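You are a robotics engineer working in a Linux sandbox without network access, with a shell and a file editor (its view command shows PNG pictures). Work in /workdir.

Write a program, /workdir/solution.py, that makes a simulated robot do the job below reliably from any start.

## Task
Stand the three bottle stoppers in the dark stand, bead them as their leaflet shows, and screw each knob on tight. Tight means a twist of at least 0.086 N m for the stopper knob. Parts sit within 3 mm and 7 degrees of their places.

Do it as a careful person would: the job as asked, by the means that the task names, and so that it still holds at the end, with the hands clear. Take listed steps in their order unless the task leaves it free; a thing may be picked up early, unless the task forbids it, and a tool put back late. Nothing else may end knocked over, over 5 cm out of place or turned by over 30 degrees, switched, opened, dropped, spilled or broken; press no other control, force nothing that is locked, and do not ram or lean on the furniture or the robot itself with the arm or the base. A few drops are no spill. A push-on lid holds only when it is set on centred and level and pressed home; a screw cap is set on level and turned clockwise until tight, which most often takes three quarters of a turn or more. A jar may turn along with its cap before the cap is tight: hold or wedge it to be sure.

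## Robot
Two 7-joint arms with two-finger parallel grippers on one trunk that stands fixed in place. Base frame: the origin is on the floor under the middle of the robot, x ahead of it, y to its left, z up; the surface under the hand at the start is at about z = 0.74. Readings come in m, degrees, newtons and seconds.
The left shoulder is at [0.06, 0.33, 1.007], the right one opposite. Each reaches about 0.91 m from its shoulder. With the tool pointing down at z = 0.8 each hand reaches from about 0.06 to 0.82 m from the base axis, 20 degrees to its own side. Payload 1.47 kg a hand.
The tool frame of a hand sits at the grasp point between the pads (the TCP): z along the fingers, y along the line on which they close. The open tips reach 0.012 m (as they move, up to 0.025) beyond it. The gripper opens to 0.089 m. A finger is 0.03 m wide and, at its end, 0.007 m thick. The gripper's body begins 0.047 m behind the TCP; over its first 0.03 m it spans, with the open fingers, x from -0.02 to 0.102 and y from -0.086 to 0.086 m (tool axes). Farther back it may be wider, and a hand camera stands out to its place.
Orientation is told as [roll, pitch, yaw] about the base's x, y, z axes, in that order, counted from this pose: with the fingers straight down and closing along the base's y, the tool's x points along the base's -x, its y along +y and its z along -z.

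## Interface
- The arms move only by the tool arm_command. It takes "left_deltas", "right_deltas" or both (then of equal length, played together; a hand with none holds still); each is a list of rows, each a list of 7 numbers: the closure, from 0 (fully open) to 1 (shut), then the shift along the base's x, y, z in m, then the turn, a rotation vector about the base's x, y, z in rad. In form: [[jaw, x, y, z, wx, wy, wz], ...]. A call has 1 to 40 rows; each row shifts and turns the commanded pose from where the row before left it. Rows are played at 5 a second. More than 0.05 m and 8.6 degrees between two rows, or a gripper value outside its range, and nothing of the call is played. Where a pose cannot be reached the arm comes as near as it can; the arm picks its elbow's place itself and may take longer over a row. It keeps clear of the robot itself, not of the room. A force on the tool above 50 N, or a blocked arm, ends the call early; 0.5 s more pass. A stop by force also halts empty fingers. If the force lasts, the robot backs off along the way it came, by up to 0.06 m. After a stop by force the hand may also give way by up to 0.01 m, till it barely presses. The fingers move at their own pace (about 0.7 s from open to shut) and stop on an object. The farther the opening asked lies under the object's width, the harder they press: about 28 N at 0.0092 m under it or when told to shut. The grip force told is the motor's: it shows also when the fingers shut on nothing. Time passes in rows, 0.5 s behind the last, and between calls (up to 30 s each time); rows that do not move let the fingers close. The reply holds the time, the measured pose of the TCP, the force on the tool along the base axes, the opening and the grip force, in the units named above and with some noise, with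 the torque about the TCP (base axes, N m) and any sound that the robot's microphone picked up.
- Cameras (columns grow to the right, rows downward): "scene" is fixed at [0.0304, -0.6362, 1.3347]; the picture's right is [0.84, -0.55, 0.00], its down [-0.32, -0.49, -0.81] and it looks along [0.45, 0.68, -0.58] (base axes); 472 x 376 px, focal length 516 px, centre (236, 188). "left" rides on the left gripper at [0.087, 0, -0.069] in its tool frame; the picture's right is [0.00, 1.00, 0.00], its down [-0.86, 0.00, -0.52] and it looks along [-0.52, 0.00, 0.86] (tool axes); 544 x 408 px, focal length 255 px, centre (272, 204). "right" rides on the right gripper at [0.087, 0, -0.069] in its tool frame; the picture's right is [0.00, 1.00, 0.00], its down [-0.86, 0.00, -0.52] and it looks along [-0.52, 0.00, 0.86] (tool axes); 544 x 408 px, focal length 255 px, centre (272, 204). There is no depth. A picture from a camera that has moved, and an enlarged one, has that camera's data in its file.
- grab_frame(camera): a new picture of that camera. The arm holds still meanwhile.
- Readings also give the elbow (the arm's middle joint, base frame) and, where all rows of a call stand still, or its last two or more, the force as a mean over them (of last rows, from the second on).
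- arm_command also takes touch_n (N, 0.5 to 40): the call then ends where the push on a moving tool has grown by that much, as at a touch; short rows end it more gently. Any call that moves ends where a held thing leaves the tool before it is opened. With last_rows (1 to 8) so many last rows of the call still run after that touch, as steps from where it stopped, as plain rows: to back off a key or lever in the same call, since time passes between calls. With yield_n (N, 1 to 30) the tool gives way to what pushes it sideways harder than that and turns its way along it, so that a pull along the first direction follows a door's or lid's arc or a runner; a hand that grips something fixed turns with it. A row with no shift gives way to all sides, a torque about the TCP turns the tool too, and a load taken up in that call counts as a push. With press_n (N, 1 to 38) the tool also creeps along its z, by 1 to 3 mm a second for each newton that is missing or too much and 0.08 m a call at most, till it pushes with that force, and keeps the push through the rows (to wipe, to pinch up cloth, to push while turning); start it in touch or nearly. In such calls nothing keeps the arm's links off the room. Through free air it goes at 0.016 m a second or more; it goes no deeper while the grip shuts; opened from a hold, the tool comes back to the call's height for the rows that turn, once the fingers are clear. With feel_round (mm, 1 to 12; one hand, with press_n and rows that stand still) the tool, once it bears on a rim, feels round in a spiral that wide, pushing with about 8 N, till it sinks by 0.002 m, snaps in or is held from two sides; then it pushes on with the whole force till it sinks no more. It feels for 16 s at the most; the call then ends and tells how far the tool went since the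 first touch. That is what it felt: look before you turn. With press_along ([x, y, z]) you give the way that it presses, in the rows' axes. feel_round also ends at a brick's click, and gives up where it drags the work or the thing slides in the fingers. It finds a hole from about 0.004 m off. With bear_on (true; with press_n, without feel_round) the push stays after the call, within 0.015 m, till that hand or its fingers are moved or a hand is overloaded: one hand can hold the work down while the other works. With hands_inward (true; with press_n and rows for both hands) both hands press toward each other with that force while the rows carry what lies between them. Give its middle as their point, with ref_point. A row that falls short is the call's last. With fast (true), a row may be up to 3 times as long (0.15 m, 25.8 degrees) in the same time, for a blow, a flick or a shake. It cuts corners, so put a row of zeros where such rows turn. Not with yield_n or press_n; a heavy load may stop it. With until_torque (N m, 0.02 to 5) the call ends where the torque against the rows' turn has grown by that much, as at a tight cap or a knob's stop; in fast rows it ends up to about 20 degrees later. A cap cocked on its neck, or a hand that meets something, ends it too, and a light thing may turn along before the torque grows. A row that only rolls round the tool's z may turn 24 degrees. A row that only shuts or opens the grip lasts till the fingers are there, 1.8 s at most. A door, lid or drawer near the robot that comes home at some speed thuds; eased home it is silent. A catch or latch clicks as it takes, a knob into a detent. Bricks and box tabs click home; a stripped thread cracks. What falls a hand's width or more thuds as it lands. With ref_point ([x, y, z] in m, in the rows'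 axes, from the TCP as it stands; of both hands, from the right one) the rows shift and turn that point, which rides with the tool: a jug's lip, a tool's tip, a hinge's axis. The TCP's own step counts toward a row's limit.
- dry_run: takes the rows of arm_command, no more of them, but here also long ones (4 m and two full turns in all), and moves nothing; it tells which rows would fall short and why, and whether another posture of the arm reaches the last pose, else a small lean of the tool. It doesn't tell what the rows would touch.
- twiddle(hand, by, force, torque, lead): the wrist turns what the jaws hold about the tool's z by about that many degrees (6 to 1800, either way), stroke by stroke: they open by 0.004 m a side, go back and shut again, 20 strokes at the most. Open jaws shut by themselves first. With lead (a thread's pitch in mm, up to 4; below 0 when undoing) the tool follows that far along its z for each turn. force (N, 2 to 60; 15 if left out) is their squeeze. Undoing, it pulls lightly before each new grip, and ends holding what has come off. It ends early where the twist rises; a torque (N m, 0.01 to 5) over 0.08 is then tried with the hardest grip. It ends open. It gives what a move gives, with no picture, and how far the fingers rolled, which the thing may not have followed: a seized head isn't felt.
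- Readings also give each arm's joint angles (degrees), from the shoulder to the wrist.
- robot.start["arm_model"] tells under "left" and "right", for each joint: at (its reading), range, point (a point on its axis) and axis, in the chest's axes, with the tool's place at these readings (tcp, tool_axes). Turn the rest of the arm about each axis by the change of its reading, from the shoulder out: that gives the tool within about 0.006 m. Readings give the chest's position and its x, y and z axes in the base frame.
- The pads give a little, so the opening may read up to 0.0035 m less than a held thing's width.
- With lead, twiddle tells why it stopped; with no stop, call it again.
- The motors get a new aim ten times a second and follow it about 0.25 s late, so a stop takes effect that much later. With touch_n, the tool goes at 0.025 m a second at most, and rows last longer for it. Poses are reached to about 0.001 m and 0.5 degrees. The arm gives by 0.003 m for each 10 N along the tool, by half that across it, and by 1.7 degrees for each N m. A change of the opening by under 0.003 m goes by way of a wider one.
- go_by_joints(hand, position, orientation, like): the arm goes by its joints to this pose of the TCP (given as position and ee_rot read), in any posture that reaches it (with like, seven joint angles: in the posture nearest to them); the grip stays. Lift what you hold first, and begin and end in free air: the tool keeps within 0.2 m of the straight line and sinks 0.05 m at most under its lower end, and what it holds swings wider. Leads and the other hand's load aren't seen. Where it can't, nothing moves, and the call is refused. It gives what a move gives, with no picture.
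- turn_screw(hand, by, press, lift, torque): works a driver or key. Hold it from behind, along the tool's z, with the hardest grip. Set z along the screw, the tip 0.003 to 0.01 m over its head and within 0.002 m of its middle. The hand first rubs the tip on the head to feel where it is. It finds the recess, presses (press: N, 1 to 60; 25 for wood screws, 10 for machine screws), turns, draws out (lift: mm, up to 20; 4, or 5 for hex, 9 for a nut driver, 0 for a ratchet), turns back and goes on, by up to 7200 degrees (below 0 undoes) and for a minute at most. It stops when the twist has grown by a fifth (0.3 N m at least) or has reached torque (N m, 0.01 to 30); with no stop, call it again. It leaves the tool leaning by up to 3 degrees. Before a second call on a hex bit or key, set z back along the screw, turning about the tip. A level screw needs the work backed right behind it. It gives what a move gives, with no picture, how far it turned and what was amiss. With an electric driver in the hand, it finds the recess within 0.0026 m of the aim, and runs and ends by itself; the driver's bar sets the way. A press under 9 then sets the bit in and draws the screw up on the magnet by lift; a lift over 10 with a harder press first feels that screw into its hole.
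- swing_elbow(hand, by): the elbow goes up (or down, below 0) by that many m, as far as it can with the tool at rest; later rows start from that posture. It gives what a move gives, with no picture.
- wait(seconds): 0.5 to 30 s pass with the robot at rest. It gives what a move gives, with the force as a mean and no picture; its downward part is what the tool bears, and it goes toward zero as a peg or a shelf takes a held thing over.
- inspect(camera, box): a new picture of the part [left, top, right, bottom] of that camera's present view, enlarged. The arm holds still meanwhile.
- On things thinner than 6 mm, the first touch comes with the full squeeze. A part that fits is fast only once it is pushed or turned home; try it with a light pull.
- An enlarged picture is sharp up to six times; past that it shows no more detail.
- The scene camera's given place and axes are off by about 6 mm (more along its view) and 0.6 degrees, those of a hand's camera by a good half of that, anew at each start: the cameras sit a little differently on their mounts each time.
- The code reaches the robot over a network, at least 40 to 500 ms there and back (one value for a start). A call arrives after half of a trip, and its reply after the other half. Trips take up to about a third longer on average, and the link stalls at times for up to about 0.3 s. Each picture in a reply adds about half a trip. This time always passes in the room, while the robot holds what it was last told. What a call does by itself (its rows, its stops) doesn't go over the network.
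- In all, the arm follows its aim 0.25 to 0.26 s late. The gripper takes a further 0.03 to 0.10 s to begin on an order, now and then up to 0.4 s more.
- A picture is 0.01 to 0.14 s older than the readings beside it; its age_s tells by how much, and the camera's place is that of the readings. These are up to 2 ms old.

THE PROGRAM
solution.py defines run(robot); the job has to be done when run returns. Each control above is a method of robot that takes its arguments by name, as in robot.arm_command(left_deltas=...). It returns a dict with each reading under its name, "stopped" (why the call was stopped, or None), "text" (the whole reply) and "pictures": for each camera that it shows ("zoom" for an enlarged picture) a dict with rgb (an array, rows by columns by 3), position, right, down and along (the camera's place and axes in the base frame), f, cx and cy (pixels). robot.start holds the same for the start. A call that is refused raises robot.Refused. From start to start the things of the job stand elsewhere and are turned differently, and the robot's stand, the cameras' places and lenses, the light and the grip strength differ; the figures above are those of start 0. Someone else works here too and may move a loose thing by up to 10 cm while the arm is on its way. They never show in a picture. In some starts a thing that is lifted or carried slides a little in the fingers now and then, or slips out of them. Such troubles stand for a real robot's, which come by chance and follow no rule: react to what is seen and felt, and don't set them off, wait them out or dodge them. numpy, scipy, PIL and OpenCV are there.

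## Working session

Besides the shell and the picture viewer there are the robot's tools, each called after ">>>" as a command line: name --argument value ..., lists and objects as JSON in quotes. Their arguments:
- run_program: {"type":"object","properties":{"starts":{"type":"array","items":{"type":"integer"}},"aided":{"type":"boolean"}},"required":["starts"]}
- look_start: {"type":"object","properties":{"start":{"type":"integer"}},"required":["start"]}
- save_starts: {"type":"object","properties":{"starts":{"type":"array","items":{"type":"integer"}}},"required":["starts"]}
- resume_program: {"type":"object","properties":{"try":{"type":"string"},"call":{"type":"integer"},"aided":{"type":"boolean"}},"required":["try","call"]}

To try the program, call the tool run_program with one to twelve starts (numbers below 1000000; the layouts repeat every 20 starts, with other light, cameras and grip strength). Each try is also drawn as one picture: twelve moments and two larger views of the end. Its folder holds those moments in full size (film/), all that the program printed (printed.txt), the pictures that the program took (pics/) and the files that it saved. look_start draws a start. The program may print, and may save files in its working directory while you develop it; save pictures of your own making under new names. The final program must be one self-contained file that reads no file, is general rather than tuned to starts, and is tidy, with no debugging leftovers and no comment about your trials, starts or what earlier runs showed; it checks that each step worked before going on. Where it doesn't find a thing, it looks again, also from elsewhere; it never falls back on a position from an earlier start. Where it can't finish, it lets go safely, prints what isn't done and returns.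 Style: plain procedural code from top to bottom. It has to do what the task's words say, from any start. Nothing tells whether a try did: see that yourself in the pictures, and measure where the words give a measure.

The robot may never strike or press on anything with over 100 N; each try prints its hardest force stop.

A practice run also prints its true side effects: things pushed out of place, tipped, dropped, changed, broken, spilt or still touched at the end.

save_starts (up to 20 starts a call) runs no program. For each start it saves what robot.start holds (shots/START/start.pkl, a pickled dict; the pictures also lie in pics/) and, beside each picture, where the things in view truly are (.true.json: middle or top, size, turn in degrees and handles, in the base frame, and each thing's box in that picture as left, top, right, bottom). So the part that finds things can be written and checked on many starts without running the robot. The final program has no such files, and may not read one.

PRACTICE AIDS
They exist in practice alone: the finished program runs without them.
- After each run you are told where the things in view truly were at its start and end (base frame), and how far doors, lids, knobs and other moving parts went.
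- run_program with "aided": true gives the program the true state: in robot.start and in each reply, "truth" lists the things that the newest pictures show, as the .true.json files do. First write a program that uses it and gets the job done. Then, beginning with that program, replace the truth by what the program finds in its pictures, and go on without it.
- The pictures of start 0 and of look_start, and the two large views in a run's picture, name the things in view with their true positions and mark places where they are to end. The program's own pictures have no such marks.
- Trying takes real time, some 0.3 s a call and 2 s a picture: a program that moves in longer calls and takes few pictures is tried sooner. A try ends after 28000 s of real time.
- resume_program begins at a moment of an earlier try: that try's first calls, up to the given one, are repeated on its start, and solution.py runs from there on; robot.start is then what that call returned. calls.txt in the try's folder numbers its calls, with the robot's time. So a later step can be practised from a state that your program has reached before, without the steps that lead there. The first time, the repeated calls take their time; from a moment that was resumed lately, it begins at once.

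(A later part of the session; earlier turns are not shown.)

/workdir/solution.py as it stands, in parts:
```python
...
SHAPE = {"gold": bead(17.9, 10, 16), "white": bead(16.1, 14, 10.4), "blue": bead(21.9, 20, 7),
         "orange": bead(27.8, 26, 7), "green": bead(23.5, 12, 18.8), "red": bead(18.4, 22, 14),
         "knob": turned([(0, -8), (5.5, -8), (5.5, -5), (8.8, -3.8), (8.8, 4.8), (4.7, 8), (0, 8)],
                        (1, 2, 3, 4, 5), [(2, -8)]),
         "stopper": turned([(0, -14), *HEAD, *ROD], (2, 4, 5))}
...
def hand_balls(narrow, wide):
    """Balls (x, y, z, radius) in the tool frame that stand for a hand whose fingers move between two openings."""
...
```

```bash
cd /workdir; cat > my/undef.py <<'E'
import symtable, builtins, sys, ast
s=open(sys.argv[1]).read(); t=symtable.symtable(s,'f','exec')
top={x.get_name() for x in t.get_symbols() if x.is_assigned() or x.is_imported() or x.is_namespace()}
def walk(t):
    for x in t.get_symbols():
        if x.is_global() and x.is_referenced() and x.get_name() not in top and not hasattr(builtins,x.get_name()): print('undefined',t.get_name(),x.get_name())
        if t.get_type()=='function' and x.is_local() and not x.is_referenced() and x.get_name()!='_' and not any(x.get_name() in [y.get_name() for y in c.get_symbols()] for c in t.get_children()): print('unused',t.get_name(),x.get_name())
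    for c in t.get_children(): walk(c)
walk(t)
E
cat src/*.py > solution.py; python my/undef.py solution.py; python - <<'E'
import solution as s, importlib.util, numpy as np, glob
src=''.join(open(f).read() for f in sorted(glob.glob('src_bak_0820/*.py'))); o={}; exec(src,o)
for k in s.SHAPE: assert np.allclose(s.SHAPE[k].profile,o['SHAPE'][k].profile)
assert np.allclose(s.hand_balls(.01,.02),o['hand_balls'](.01,.02)); print('same')
E
wc solution.py
```

```text
unused genexpr .0
unused genexpr .0
unused genexpr .0
unused genexpr .0
unused genexpr .0
unused genexpr .0
unused edges field
unused genexpr .0
unused corners along
unused corners across
unused from_above layer
unused genexpr .0
unused genexpr .0
unused peaks height
unused peaks values
unused find_block hole
unused patches least
unused genexpr .0
unused genexpr .0
unused map_room without
unused map_room heights
unused genexpr .0
unused misses places
unused examine pictures
unused examine yaw
unused find_fallen_stopper yaw
unused find_fallen_stopper spine
unused grips stopper
unused refit_held_stopper picture
unused refit_held_stopper pivot
unused refit_held_stopper slack
unused on_rod yaw
unused genexpr .0
unused start_thread middle
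unused genexpr .0
unused genexpr .0
same
 1591  9537 75793 solution.py
```

>>> run_program --starts '[200,201,202,203,204,205,206,207,208,209]'

```text
start 200: the program ran to its end; ended at 1769 s after 1047 calls; force stops 0; side effects: none; picture: runs/034_start200/film.png
truly, at the start (base frame, m): dark stopper stand middle [0.391, -0.024, 0.766], turned -98.0 degrees; bottle stopper middle [0.486, 0.039, 0.807], turned -94.0 degrees; gold disc bead middle [0.302, 0.132, 0.745], turned -10.0 degrees; blue ball bead middle [0.333, -0.27, 0.75], turned 160.0 degrees; gold disc bead middle [0.427, 0.276, 0.754], turned 28.0 degrees; white ball bead middle [0.442, -0.264, 0.747], turned -90.0 degrees; bottle stopper middle [0.482, -0.013, 0.807], turned -94.0 degrees; white ball bead middle [0.312, -0.085, 0.747], turned 117.0 degrees; orange ball bead middle [0.552, -0.178, 0.753], turned 108.0 degrees; white ball bead middle [0.26, 0.085, 0.747], turned 79.0 degrees; bottle stopper middle [0.479, -0.065, 0.807], turned -94.0 degrees; green ring bead middle [0.297, -0.006, 0.746], turned -90.0 degrees; gold disc bead middle [0.3, 0.2, 0.745], turned -123.0 degrees; red barrel bead middle [0.422, -0.192, 0.76], turned 138.0 degrees; gold disc bead middle [0.24, 0.04, 0.745], turned 37.0 degrees; stopper knob middle [0.573, -0.064, 0.748], turned 5.0 degrees
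truly, at the end (base frame, m): dark stopper stand middle [0.39, -0.024, 0.766], turned -98.0 degrees; bottle stopper middle [0.399, 0.034, 0.807], turned -96.0 degrees; gold disc bead middle [0.398, 0.033, 0.811], turned -7.0 degrees; blue ball bead middle [0.399, 0.034, 0.826], turned 160.0 degrees; gold disc bead middle [0.383, -0.081, 0.823], turned 16.0 degrees; white ball bead middle [0.399, 0.034, 0.853], turned -91.0 degrees; bottle stopper middle [0.39, -0.024, 0.807], turned -102.0 degrees; white ball bead middle [0.39, -0.025, 0.813], turned 91.0 degrees; orange ball bead middle [0.391, -0.024, 0.833], turned 100.0 degrees; white ball bead middle [0.391, -0.024, 0.853], turned 73.0 degrees; bottle stopper middle [0.383, -0.081, 0.807], turned -104.0 degrees; green ring bead middle [0.383, -0.081, 0.812], turned -110.0 degrees; gold disc bead middle [0.383, -0.081, 0.855], turned -132.0 degrees; red barrel bead middle [0.383, -0.081, 0.839], turned 122.0 degrees; gold disc bead middle [0.398, 0.034, 0.841], turned 38.0 degrees; stopper knob middle [0.399, 0.034, 0.868], turned 90.0 degrees

start 201: the program ran to its end; ended at 1703 s after 1021 calls; force stops 0; side effects: none; picture: runs/034_start201/film.png
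truly, at the start (base frame, m): dark stopper stand middle [0.405, -0.043, 0.766], turned -91.0 degrees; bottle stopper middle [0.495, -0.003, 0.807], turned -76.0 degrees; gold disc bead middle [0.631, 0.187, 0.745], turned -48.0 degrees; blue ball bead middle [0.316, -0.138, 0.75], turned -25.0 degrees; gold disc bead middle [0.271, 0.002, 0.745], turned 85.0 degrees; white ball bead middle [0.293, -0.321, 0.747], turned -125.0 degrees; bottle stopper middle [0.507, -0.053, 0.807], turned -76.0 degrees; white ball bead middle [0.502, 0.223, 0.747], turned 70.0 degrees; orange ball bead middle [0.533, -0.18, 0.753], turned -44.0 degrees; white ball bead middle [0.227, 0.062, 0.747], turned -133.0 degrees; bottle stopper middle [0.52, -0.103, 0.807], turned -76.0 degrees; green ring bead middle [0.429, -0.331, 0.746], turned -130.0 degrees; gold disc bead middle [0.314, -0.033, 0.745], turned -84.0 degrees; red barrel bead middle [0.401, -0.144, 0.751], turned 138.0 degrees; gold disc bead middle [0.521, -0.23, 0.745], turned -58.0 degrees; stopper knob middle [0.334, -0.321, 0.748], turned 37.0 degrees
truly, at the end (base frame, m): dark stopper stand middle [0.405, -0.044, 0.766], turned -91.0 degrees; bottle stopper middle [0.405, 0.014, 0.807], turned -77.0 degrees; gold disc bead middle [0.405, -0.102, 0.855], turned -129.0 degrees; blue ball bead middle [0.405, 0.014, 0.826], turned -59.0 degrees; gold disc bead middle [0.405, 0.014, 0.841], turned 84.0 degrees; bottle stopper middle [0.405, -0.044, 0.807], turned -78.0 degrees; white ball bead middle [0.405, -0.044, 0.853], turned 52.0 degrees; orange ball bead middle [0.405, -0.044, 0.833], turned -75.0 degrees; bottle stopper middle [0.404, -0.102, 0.807], turned -72.0 degrees; green ring bead middle [0.404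, -0.102, 0.812], turned -127.0 degrees; gold disc bead middle [0.406, 0.014, 0.811], turned -115.0 degrees; red barrel bead middle [0.405, -0.102, 0.839], turned -161.0 degrees; gold disc bead middle [0.405, -0.102, 0.823], turned -70.0 degrees; stopper knob middle [0.405, 0.014, 0.868], turned -159.0 degrees; stopper knob middle [0.404, -0.102, 0.868], turned -115.0 degrees; stopper knob middle [0.405, -0.044, 0.868], turned -89.0 degrees

start 202: the program ran to its end; ended at 1588 s after 1002 calls; force stops 0; side effects: none; picture: runs/034_start202/film.png
truly, at the start (base frame, m): dark stopper stand middle [0.5, 0.049, 0.766], turned -92.0 degrees; bottle stopper middle [0.652, 0.122, 0.807], turned -88.0 degrees; gold disc bead middle [0.581, 0.33, 0.745], turned -61.0 degrees; blue ball bead middle [0.393, -0.169, 0.759], turned 152.0 degrees; gold disc bead middle [0.427, 0.01, 0.745], turned 37.0 degrees; white ball bead middle [0.326, 0.03, 0.747], turned 65.0 degrees; bottle stopper middle [0.654, 0.07, 0.807], turned -88.0 degrees; white ball bead middle [0.286, 0.027, 0.747], turned 148.0 degrees; orange ball bead middle [0.653, -0.067, 0.753], turned -97.0 degrees; white ball bead middle [0.45, 0.339, 0.747], turned -123.0 degrees; bottle stopper middle [0.656, 0.018, 0.807], turned -88.0 degrees; green ring bead middle [0.463, -0.185, 0.755], turned -21.0 degrees; gold disc bead middle [0.431, 0.21, 0.754], turned -101.0 degrees; red barrel bead middle [0.424, 0.134, 0.751], turned 166.0 degrees; gold disc bead middle [0.359, 0.081, 0.745], turned 84.0 degrees; stopper knob middle [0.401, 0.074, 0.748], turned -142.0 degrees
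truly, at the end (base frame, m): dark stopper stand middle [0.498, 0.047, 0.766], turned -92.0 degrees; bottle stopper middle [0.499, 0.105, 0.807], turned -90.0 degrees; gold disc bead middle [0.496, -0.011, 0.823], turned -62.0 degrees; blue ball bead middle [0.5, 0.105, 0.826], turned 151.0 degrees; gold disc bead middle [0.5, 0.105, 0.841], turned 30.0 degrees; white ball bead middle [0.498, 0.047, 0.813], turned 63.0 degrees; bottle stopper middle [0.497, 0.047, 0.807], turned -85.0 degrees; white ball bead middle [0.499, 0.105, 0.853], turned 152.0 degrees; orange ball bead middle [0.497, 0.047, 0.833], turned -72.0 degrees; white ball bead middle [0.498, 0.047, 0.853], turned -140.0 degrees; bottle stopper middle [0.496, -0.011, 0.807], turned -87.0 degrees; green ring bead middle [0.496, -0.011, 0.812], turned -24.0 degrees; gold disc bead middle [0.496, -0.011, 0.855], turned -108.0 degrees; red barrel bead middle [0.496, -0.011, 0.839], turned 162.0 degrees; gold disc bead middle [0.5, 0.105, 0.811], turned 58.0 degrees; stopper knob middle [0.497, 0.047, 0.868], turned -126.0 degrees

start 203: the program ran to its end; ended at 1809 s after 1160 calls; force stops 0; side effects: none; picture: runs/034_start203/film.png
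truly, at the start (base frame, m): dark stopper stand middle [0.414, 0.0, 0.766], turned -34.0 degrees; bottle stopper middle [0.605, 0.023, 0.807], turned -80.0 degrees; gold disc bead middle [0.507, 0.184, 0.754], turned -13.0 degrees; blue ball bead middle [0.612, 0.135, 0.75], turned -21.0 degrees; gold disc bead middle [0.543, 0.081, 0.745], turned 133.0 degrees; white ball bead middle [0.555, -0.182, 0.747], turned 67.0 degrees; bottle stopper middle [0.614, -0.028, 0.807], turned -80.0 degrees; white ball bead middle [0.654, 0.268, 0.747], turned -68.0 degrees; orange ball bead middle [0.34, -0.226, 0.762], turned 104.0 degrees; white ball bead middle [0.548, 0.018, 0.747], turned 97.0 degrees; bottle stopper middle [0.623, -0.079, 0.807], turned -80.0 degrees; green ring bead middle [0.339, -0.115, 0.751], turned -166.0 degrees; gold disc bead middle [0.398, 0.111, 0.745], turned -88.0 degrees; red barrel bead middle [0.394, -0.058, 0.75], turned 19.0 degrees; gold disc bead middle [0.415, -0.274, 0.745], turned 73.0 degrees; stopper knob middle [0.655, -0.167, 0.748], turned 64.0 degrees
truly, at the end (base frame, m): dark stopper stand middle [0.416, 0.001, 0.766], turned -34.0 degrees; bottle stopper middle [0.368, 0.033, 0.807], turned -45.0 degrees; gold disc bead middle [0.464, -0.032, 0.855], turned -15.0 degrees; blue ball bead middle [0.368, 0.034, 0.826], turned -26.0 degrees; gold disc bead middle [0.368, 0.033, 0.811], turned -168.0 degrees; white ball bead middle [0.416, 0.001, 0.813], turned 72.0 degrees; bottle stopper middle [0.416, 0.001, 0.807], turned -81.0 degrees; white ball bead middle [0.415, 0.001, 0.853], turned -73.0 degrees; orange ball bead middle [0.416, 0.001, 0.833], turned 89.0 degrees; white ball bead middle [0.368, 0.034, 0.853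], turned 95.0 degrees; bottle stopper middle [0.464, -0.032, 0.807], turned -86.0 degrees; green ring bead middle [0.464, -0.032, 0.812], turned -65.0 degrees; gold disc bead middle [0.464, -0.031, 0.823], turned -85.0 degrees; red barrel bead middle [0.464, -0.031, 0.839], turned 89.0 degrees; stopper knob middle [0.368, 0.033, 0.868], turned 90.0 degrees; stopper knob middle [0.416, 0.001, 0.868], turned -55.0 degrees
standing stopper 1: it slipped out of the fingers

start 204: the program ran to its end; ended at 1507 s after 1032 calls; force stops 0; side effects: none; picture: runs/034_start204/film.png
truly, at the start (base frame, m): dark stopper stand middle [0.38, 0.034, 0.766], turned 91.0 degrees; bottle stopper middle [0.495, 0.115, 0.807], turned -87.0 degrees; gold disc bead middle [0.416, 0.218, 0.754], turned -172.0 degrees; blue ball bead middle [0.525, -0.094, 0.75], turned -122.0 degrees; gold disc bead middle [0.256, 0.246, 0.745], turned 83.0 degrees; white ball bead middle [0.467, -0.123, 0.756], turned -48.0 degrees; bottle stopper middle [0.497, 0.063, 0.807], turned -87.0 degrees; white ball bead middle [0.221, -0.105, 0.747], turned 175.0 degrees; orange ball bead middle [0.568, -0.211, 0.753], turned -84.0 degrees; white ball bead middle [0.436, 0.182, 0.756], turned 56.0 degrees; bottle stopper middle [0.5, 0.011, 0.807], turned -87.0 degrees; green ring bead middle [0.308, 0.027, 0.746], turned 43.0 degrees; gold disc bead middle [0.257, 0.032, 0.745], turned 158.0 degrees; red barrel bead middle [0.235, -0.064, 0.751], turned 56.0 degrees; gold disc bead middle [0.413, -0.103, 0.754], turned 97.0 degrees; stopper knob middle [0.293, -0.022, 0.748], turned 153.0 degrees
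truly, at the end (base frame, m): dark stopper stand middle [0.376, 0.033, 0.766], turned 92.0 degrees; bottle stopper middle [0.374, 0.091, 0.807], turned -93.0 degrees; gold disc bead middle [0.378, -0.024, 0.823], turned -164.0 degrees; blue ball bead middle [0.374, 0.091, 0.826], turned -139.0 degrees; gold disc bead middle [0.378, -0.025, 0.855], turned 84.0 degrees; white ball bead middle [0.376, 0.032, 0.813], turned -21.0 degrees; bottle stopper middle [0.375, 0.033, 0.807], turned -90.0 degrees; white ball bead middle [0.376, 0.032, 0.853], turned -172.0 degrees; orange ball bead middle [0.376, 0.032, 0.833], turned -51.0 degrees; white ball bead middle [0.374, 0.091, 0.853], turned 77.0 degrees; bottle stopper middle [0.378, -0.025, 0.807], turned -80.0 degrees; green ring bead middle [0.378, -0.024, 0.812], turned 46.0 degrees; gold disc bead middle [0.374, 0.091, 0.841], turned 160.0 degrees; red barrel bead middle [0.378, -0.024, 0.839], turned 59.0 degrees; gold disc bead middle [0.374, 0.091, 0.811], turned 99.0 degrees; stopper knob middle [0.378, -0.025, 0.868], turned -125.0 degrees

start 205: the program ran to its end; ended at 1786 s after 1128 calls; force stops 0; side effects: none; picture: runs/034_start205/film.png
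truly, at the start (base frame, m): dark stopper stand middle [0.459, -0.057, 0.766], turned -93.0 degrees; bottle stopper middle [0.553, -0.018, 0.807], turned -69.0 degrees; gold disc bead middle [0.315, 0.024, 0.745], turned -62.0 degrees; blue ball bead middle [0.577, -0.215, 0.75], turned -142.0 degrees; gold disc bead middle [0.35, 0.163, 0.754], turned -73.0 degrees; white ball bead middle [0.277, -0.332, 0.747], turned 134.0 degrees; bottle stopper middle [0.572, -0.066, 0.807], turned -69.0 degrees; white ball bead middle [0.635, 0.055, 0.747], turned -179.0 degrees; orange ball bead middle [0.362, -0.016, 0.753], turned -130.0 degrees; white ball bead middle [0.5, 0.231, 0.747], turned -25.0 degrees; bottle stopper middle [0.591, -0.115, 0.807], turned -69.0 degrees; green ring bead middle [0.431, -0.267, 0.755], turned 11.0 degrees; gold disc bead middle [0.358, -0.116, 0.745], turned -134.0 degrees; red barrel bead middle [0.277, -0.214, 0.751], turned -43.0 degrees; gold disc bead middle [0.26, -0.147, 0.745], turned 176.0 degrees; stopper knob middle [0.332, -0.304, 0.748], turned 52.0 degrees
truly, at the end (base frame, m): dark stopper stand middle [0.46, -0.056, 0.766], turned -94.0 degrees; bottle stopper middle [0.464, 0.002, 0.807], turned -73.0 degrees; gold disc bead middle [0.457, -0.114, 0.855], turned -57.0 degrees; gold disc bead middle [0.457, -0.114, 0.823], turned -123.0 degrees; white ball bead middle [0.46, -0.057, 0.813], turned 110.0 degrees; bottle stopper middle [0.46, -0.056, 0.807], turned -72.0 degrees; white ball bead middle [0.464, 0.002, 0.853], turned -176.0 degrees; orange ball bead middle [0.46, -0.056, 0.833], turned -124.0 degrees; white ball bead middle [0.46, -0.057, 0.853], turned -30.0 degrees; bottle stopper middle [0.456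, -0.114, 0.807], turned -70.0 degrees; green ring bead middle [0.456, -0.114, 0.812], turned 16.0 degrees; red barrel bead middle [0.457, -0.114, 0.839], turned -40.0 degrees; stopper knob middle [0.46, -0.056, 0.868], turned 143.0 degrees; stopper knob middle [0.456, -0.114, 0.868], turned -51.0 degrees; stopper knob middle [0.464, 0.002, 0.868], turned -120.0 degrees; black elastic reel middle [0.37, 0.375, 0.755], turned -90.0 degrees
gold bead on stopper 3: it slipped out of the fingers

start 206: the program ran to its end; ended at 1657 s after 1028 calls; force stops 0; side effects: none; picture: runs/034_start206/film.png
truly, at the start (base frame, m): dark stopper stand middle [0.322, -0.019, 0.766], turned 0.0 degrees; bottle stopper middle [0.467, 0.015, 0.807], turned -82.0 degrees; gold disc bead middle [0.54, 0.126, 0.745], turned 82.0 degrees; blue ball bead middle [0.581, -0.191, 0.75], turned 127.0 degrees; gold disc bead middle [0.398, -0.133, 0.745], turned 57.0 degrees; white ball bead middle [0.365, -0.32, 0.747], turned -144.0 degrees; bottle stopper middle [0.475, -0.037, 0.807], turned -82.0 degrees; white ball bead middle [0.343, 0.065, 0.756], turned -75.0 degrees; orange ball bead middle [0.318, -0.088, 0.753], turned 81.0 degrees; white ball bead middle [0.376, -0.078, 0.747], turned 178.0 degrees; bottle stopper middle [0.482, -0.088, 0.807], turned -82.0 degrees; green ring bead middle [0.559, -0.141, 0.746], turned 135.0 degrees; gold disc bead middle [0.329, 0.12, 0.754], turned 15.0 degrees; red barrel bead middle [0.502, -0.317, 0.751], turned 132.0 degrees; gold disc bead middle [0.223, -0.107, 0.745], turned -112.0 degrees; stopper knob middle [0.306, -0.252, 0.757], turned -177.0 degrees
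truly, at the end (base frame, m): dark stopper stand middle [0.319, -0.019, 0.766], turned 1.0 degrees; bottle stopper middle [0.377, -0.018, 0.807], turned -78.0 degrees; gold disc bead middle [0.377, -0.018, 0.811], turned 74.0 degrees; blue ball bead middle [0.377, -0.018, 0.826], turned 124.0 degrees; gold disc bead middle [0.26, -0.02, 0.823], turned 53.0 degrees; white ball bead middle [0.32, -0.02, 0.813], turned 157.0 degrees; bottle stopper middle [0.319, -0.02, 0.807], turned -77.0 degrees; white ball bead middle [0.376, -0.018, 0.853], turned -105.0 degrees; orange ball bead middle [0.32, -0.02, 0.833], turned 96.0 degrees; white ball bead middle [0.32, -0.02, 0.853], turned 179.0 degrees; bottle stopper middle [0.261, -0.02, 0.807], turned -77.0 degrees; green ring bead middle [0.261, -0.02, 0.812], turned 112.0 degrees; gold disc bead middle [0.376, -0.018, 0.841], turned 67.0 degrees; red barrel bead middle [0.26, -0.02, 0.839], turned 134.0 degrees; gold disc bead middle [0.26, -0.02, 0.855], turned -173.0 degrees; stopper knob middle [0.377, -0.018, 0.868], turned -47.0 degrees

start 207: the program ran to its end; ended at 1667 s after 1104 calls; force stops 0; side effects: none; picture: runs/034_start207/film.png
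truly, at the start (base frame, m): dark stopper stand middle [0.372, 0.016, 0.766], turned 3.0 degrees; bottle stopper middle [0.592, 0.071, 0.807], turned -89.0 degrees; gold disc bead middle [0.468, 0.167, 0.754], turned -88.0 degrees; blue ball bead middle [0.275, -0.162, 0.75], turned 65.0 degrees; gold disc bead middle [0.296, 0.219, 0.745], turned 130.0 degrees; white ball bead middle [0.374, -0.149, 0.756], turned -107.0 degrees; bottle stopper middle [0.593, 0.019, 0.807], turned -89.0 degrees; white ball bead middle [0.405, 0.134, 0.756], turned -168.0 degrees; orange ball bead middle [0.377, -0.073, 0.753], turned -143.0 degrees; white ball bead middle [0.278, 0.179, 0.747], turned 49.0 degrees; bottle stopper middle [0.594, -0.033, 0.807], turned -89.0 degrees; green ring bead middle [0.534, -0.087, 0.746], turned 31.0 degrees; gold disc bead middle [0.602, 0.173, 0.745], turned 51.0 degrees; red barrel bead middle [0.414, -0.261, 0.751], turned 91.0 degrees; gold disc bead middle [0.527, -0.272, 0.745], turned 29.0 degrees; stopper knob middle [0.589, -0.161, 0.748], turned -168.0 degrees
truly, at the end (base frame, m): dark stopper stand middle [0.373, 0.015, 0.766], turned 3.0 degrees; bottle stopper middle [0.431, 0.019, 0.807], turned -84.0 degrees; gold disc bead middle [0.316, 0.011, 0.855], turned -90.0 degrees; blue ball bead middle [0.431, 0.019, 0.826], turned 21.0 degrees; gold disc bead middle [0.432, 0.018, 0.841], turned 101.0 degrees; white ball bead middle [0.374, 0.016, 0.813], turned -59.0 degrees; bottle stopper middle [0.373, 0.015, 0.807], turned -84.0 degrees; white ball bead middle [0.432, 0.018, 0.853], turned -101.0 degrees; orange ball bead middle [0.374, 0.015, 0.833], turned -76.0 degrees; white ball bead middle [0.374, 0.015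, 0.853], turned 58.0 degrees; bottle stopper middle [0.316, 0.012, 0.807], turned -90.0 degrees; green ring bead middle [0.315, 0.012, 0.812], turned 22.0 degrees; gold disc bead middle [0.431, 0.018, 0.811], turned 87.0 degrees; red barrel bead middle [0.316, 0.012, 0.839], turned 36.0 degrees; gold disc bead middle [0.316, 0.012, 0.823], turned 22.0 degrees; stopper knob middle [0.373, 0.015, 0.868], turned 17.0 degrees
white bead on stopper 1: the white is not where it should be

start 208: the program ran to its end; ended at 1777 s after 1037 calls; force stops 0; side effects: none; picture: runs/034_start208/film.png
truly, at the start (base frame, m): dark stopper stand middle [0.45, 0.058, 0.766], turned -91.0 degrees; bottle stopper middle [0.55, 0.114, 0.807], turned -73.0 degrees; gold disc bead middle [0.26, 0.245, 0.745], turned 96.0 degrees; blue ball bead middle [0.508, -0.203, 0.75], turned -163.0 degrees; gold disc bead middle [0.635, 0.237, 0.745], turned -137.0 degrees; white ball bead middle [0.33, 0.027, 0.747], turned 39.0 degrees; bottle stopper middle [0.566, 0.064, 0.807], turned -73.0 degrees; white ball bead middle [0.283, 0.04, 0.747], turned -72.0 degrees; orange ball bead middle [0.434, -0.203, 0.753], turned -68.0 degrees; white ball bead middle [0.259, 0.208, 0.747], turned -73.0 degrees; bottle stopper middle [0.581, 0.014, 0.807], turned -73.0 degrees; green ring bead middle [0.307, -0.099, 0.746], turned 70.0 degrees; gold disc bead middle [0.358, 0.349, 0.745], turned -129.0 degrees; red barrel bead middle [0.369, 0.104, 0.751], turned 102.0 degrees; gold disc bead middle [0.658, -0.078, 0.745], turned 16.0 degrees; stopper knob middle [0.602, -0.097, 0.749], turned -82.0 degrees
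truly, at the end (base frame, m): dark stopper stand middle [0.449, 0.058, 0.766], turned -91.0 degrees; bottle stopper middle [0.45, 0.115, 0.807], turned -75.0 degrees; gold disc bead middle [0.446, 0.0, 0.855], turned 91.0 degrees; blue ball bead middle [0.45, 0.115, 0.826], turned -168.0 degrees; gold disc bead middle [0.447, 0.0, 0.823], turned 122.0 degrees; white ball bead middle [0.448, 0.057, 0.853], turned 34.0 degrees; bottle stopper middle [0.448, 0.057, 0.807], turned -78.0 degrees; orange ball bead middle [0.449, 0.057, 0.833], turned -72.0 degrees; bottle stopper middle [0.447, 0.0, 0.807], turned -79.0 degrees; green ring bead middle [0.447, 0.0, 0.812], turned 64.0 degrees; gold disc bead middle [0.45, 0.115, 0.811], turned -120.0 degrees; red barrel bead middle [0.446, 0.0, 0.839], turned 95.0 degrees; gold disc bead middle [0.45, 0.115, 0.841], turned 16.0 degrees; stopper knob middle [0.447, 0.0, 0.868], turned -16.0 degrees; stopper knob middle [0.45, 0.115, 0.868], turned -93.0 degrees; stopper knob middle [0.448, 0.057, 0.868], turned 131.0 degrees

start 209: the program ran to its end; ended at 1944 s after 1149 calls; force stops 0; side effects: none; picture: runs/034_start209/film.png
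truly, at the start (base frame, m): dark stopper stand middle [0.497, 0.035, 0.766], turned -102.0 degrees; bottle stopper middle [0.601, 0.161, 0.807], turned -93.0 degrees; gold disc bead middle [0.389, -0.038, 0.745], turned 117.0 degrees; blue ball bead middle [0.301, -0.18, 0.751], turned 145.0 degrees; gold disc bead middle [0.338, 0.168, 0.754], turned 103.0 degrees; white ball bead middle [0.345, -0.212, 0.747], turned 175.0 degrees; bottle stopper middle [0.599, 0.109, 0.807], turned -93.0 degrees; white ball bead middle [0.414, 0.383, 0.747], turned 7.0 degrees; orange ball bead middle [0.267, -0.173, 0.753], turned -175.0 degrees; white ball bead middle [0.377, 0.313, 0.747], turned -109.0 degrees; bottle stopper middle [0.596, 0.057, 0.807], turned -93.0 degrees; green ring bead middle [0.261, -0.057, 0.746], turned -41.0 degrees; gold disc bead middle [0.59, 0.222, 0.745], turned -27.0 degrees; red barrel bead middle [0.35, -0.082, 0.76], turned 73.0 degrees; gold disc bead middle [0.589, -0.088, 0.745], turned -150.0 degrees; stopper knob middle [0.459, -0.225, 0.748], turned -125.0 degrees
truly, at the end (base frame, m): dark stopper stand middle [0.495, 0.035, 0.766], turned -102.0 degrees; bottle stopper middle [0.507, 0.092, 0.807], turned -94.0 degrees; gold disc bead middle [0.507, 0.091, 0.811], turned 108.0 degrees; gold disc bead middle [0.482, -0.022, 0.855], turned 77.0 degrees; white ball bead middle [0.495, 0.035, 0.813], turned -127.0 degrees; bottle stopper middle [0.495, 0.035, 0.807], turned -91.0 degrees; white ball bead middle [0.507, 0.091, 0.853], turned 8.0 degrees; orange ball bead middle [0.495, 0.035, 0.833], turned -85.0 degrees; white ball bead middle [0.495, 0.035, 0.853], turned -130.0 degrees; bottle stopper middle [0.483,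 -0.022, 0.807], turned -91.0 degrees; green ring bead middle [0.482, -0.022, 0.812], turned -34.0 degrees; gold disc bead middle [0.482, -0.022, 0.823], turned -44.0 degrees; red barrel bead middle [0.482, -0.021, 0.839], turned 13.0 degrees; gold disc bead middle [0.507, 0.091, 0.841], turned 142.0 degrees; stopper knob middle [0.495, 0.035, 0.868], turned 31.0 degrees; stopper knob middle [0.507, 0.092, 0.868], turned -177.0 degrees
orange bead on stopper 2: the orange is not where it should be
```

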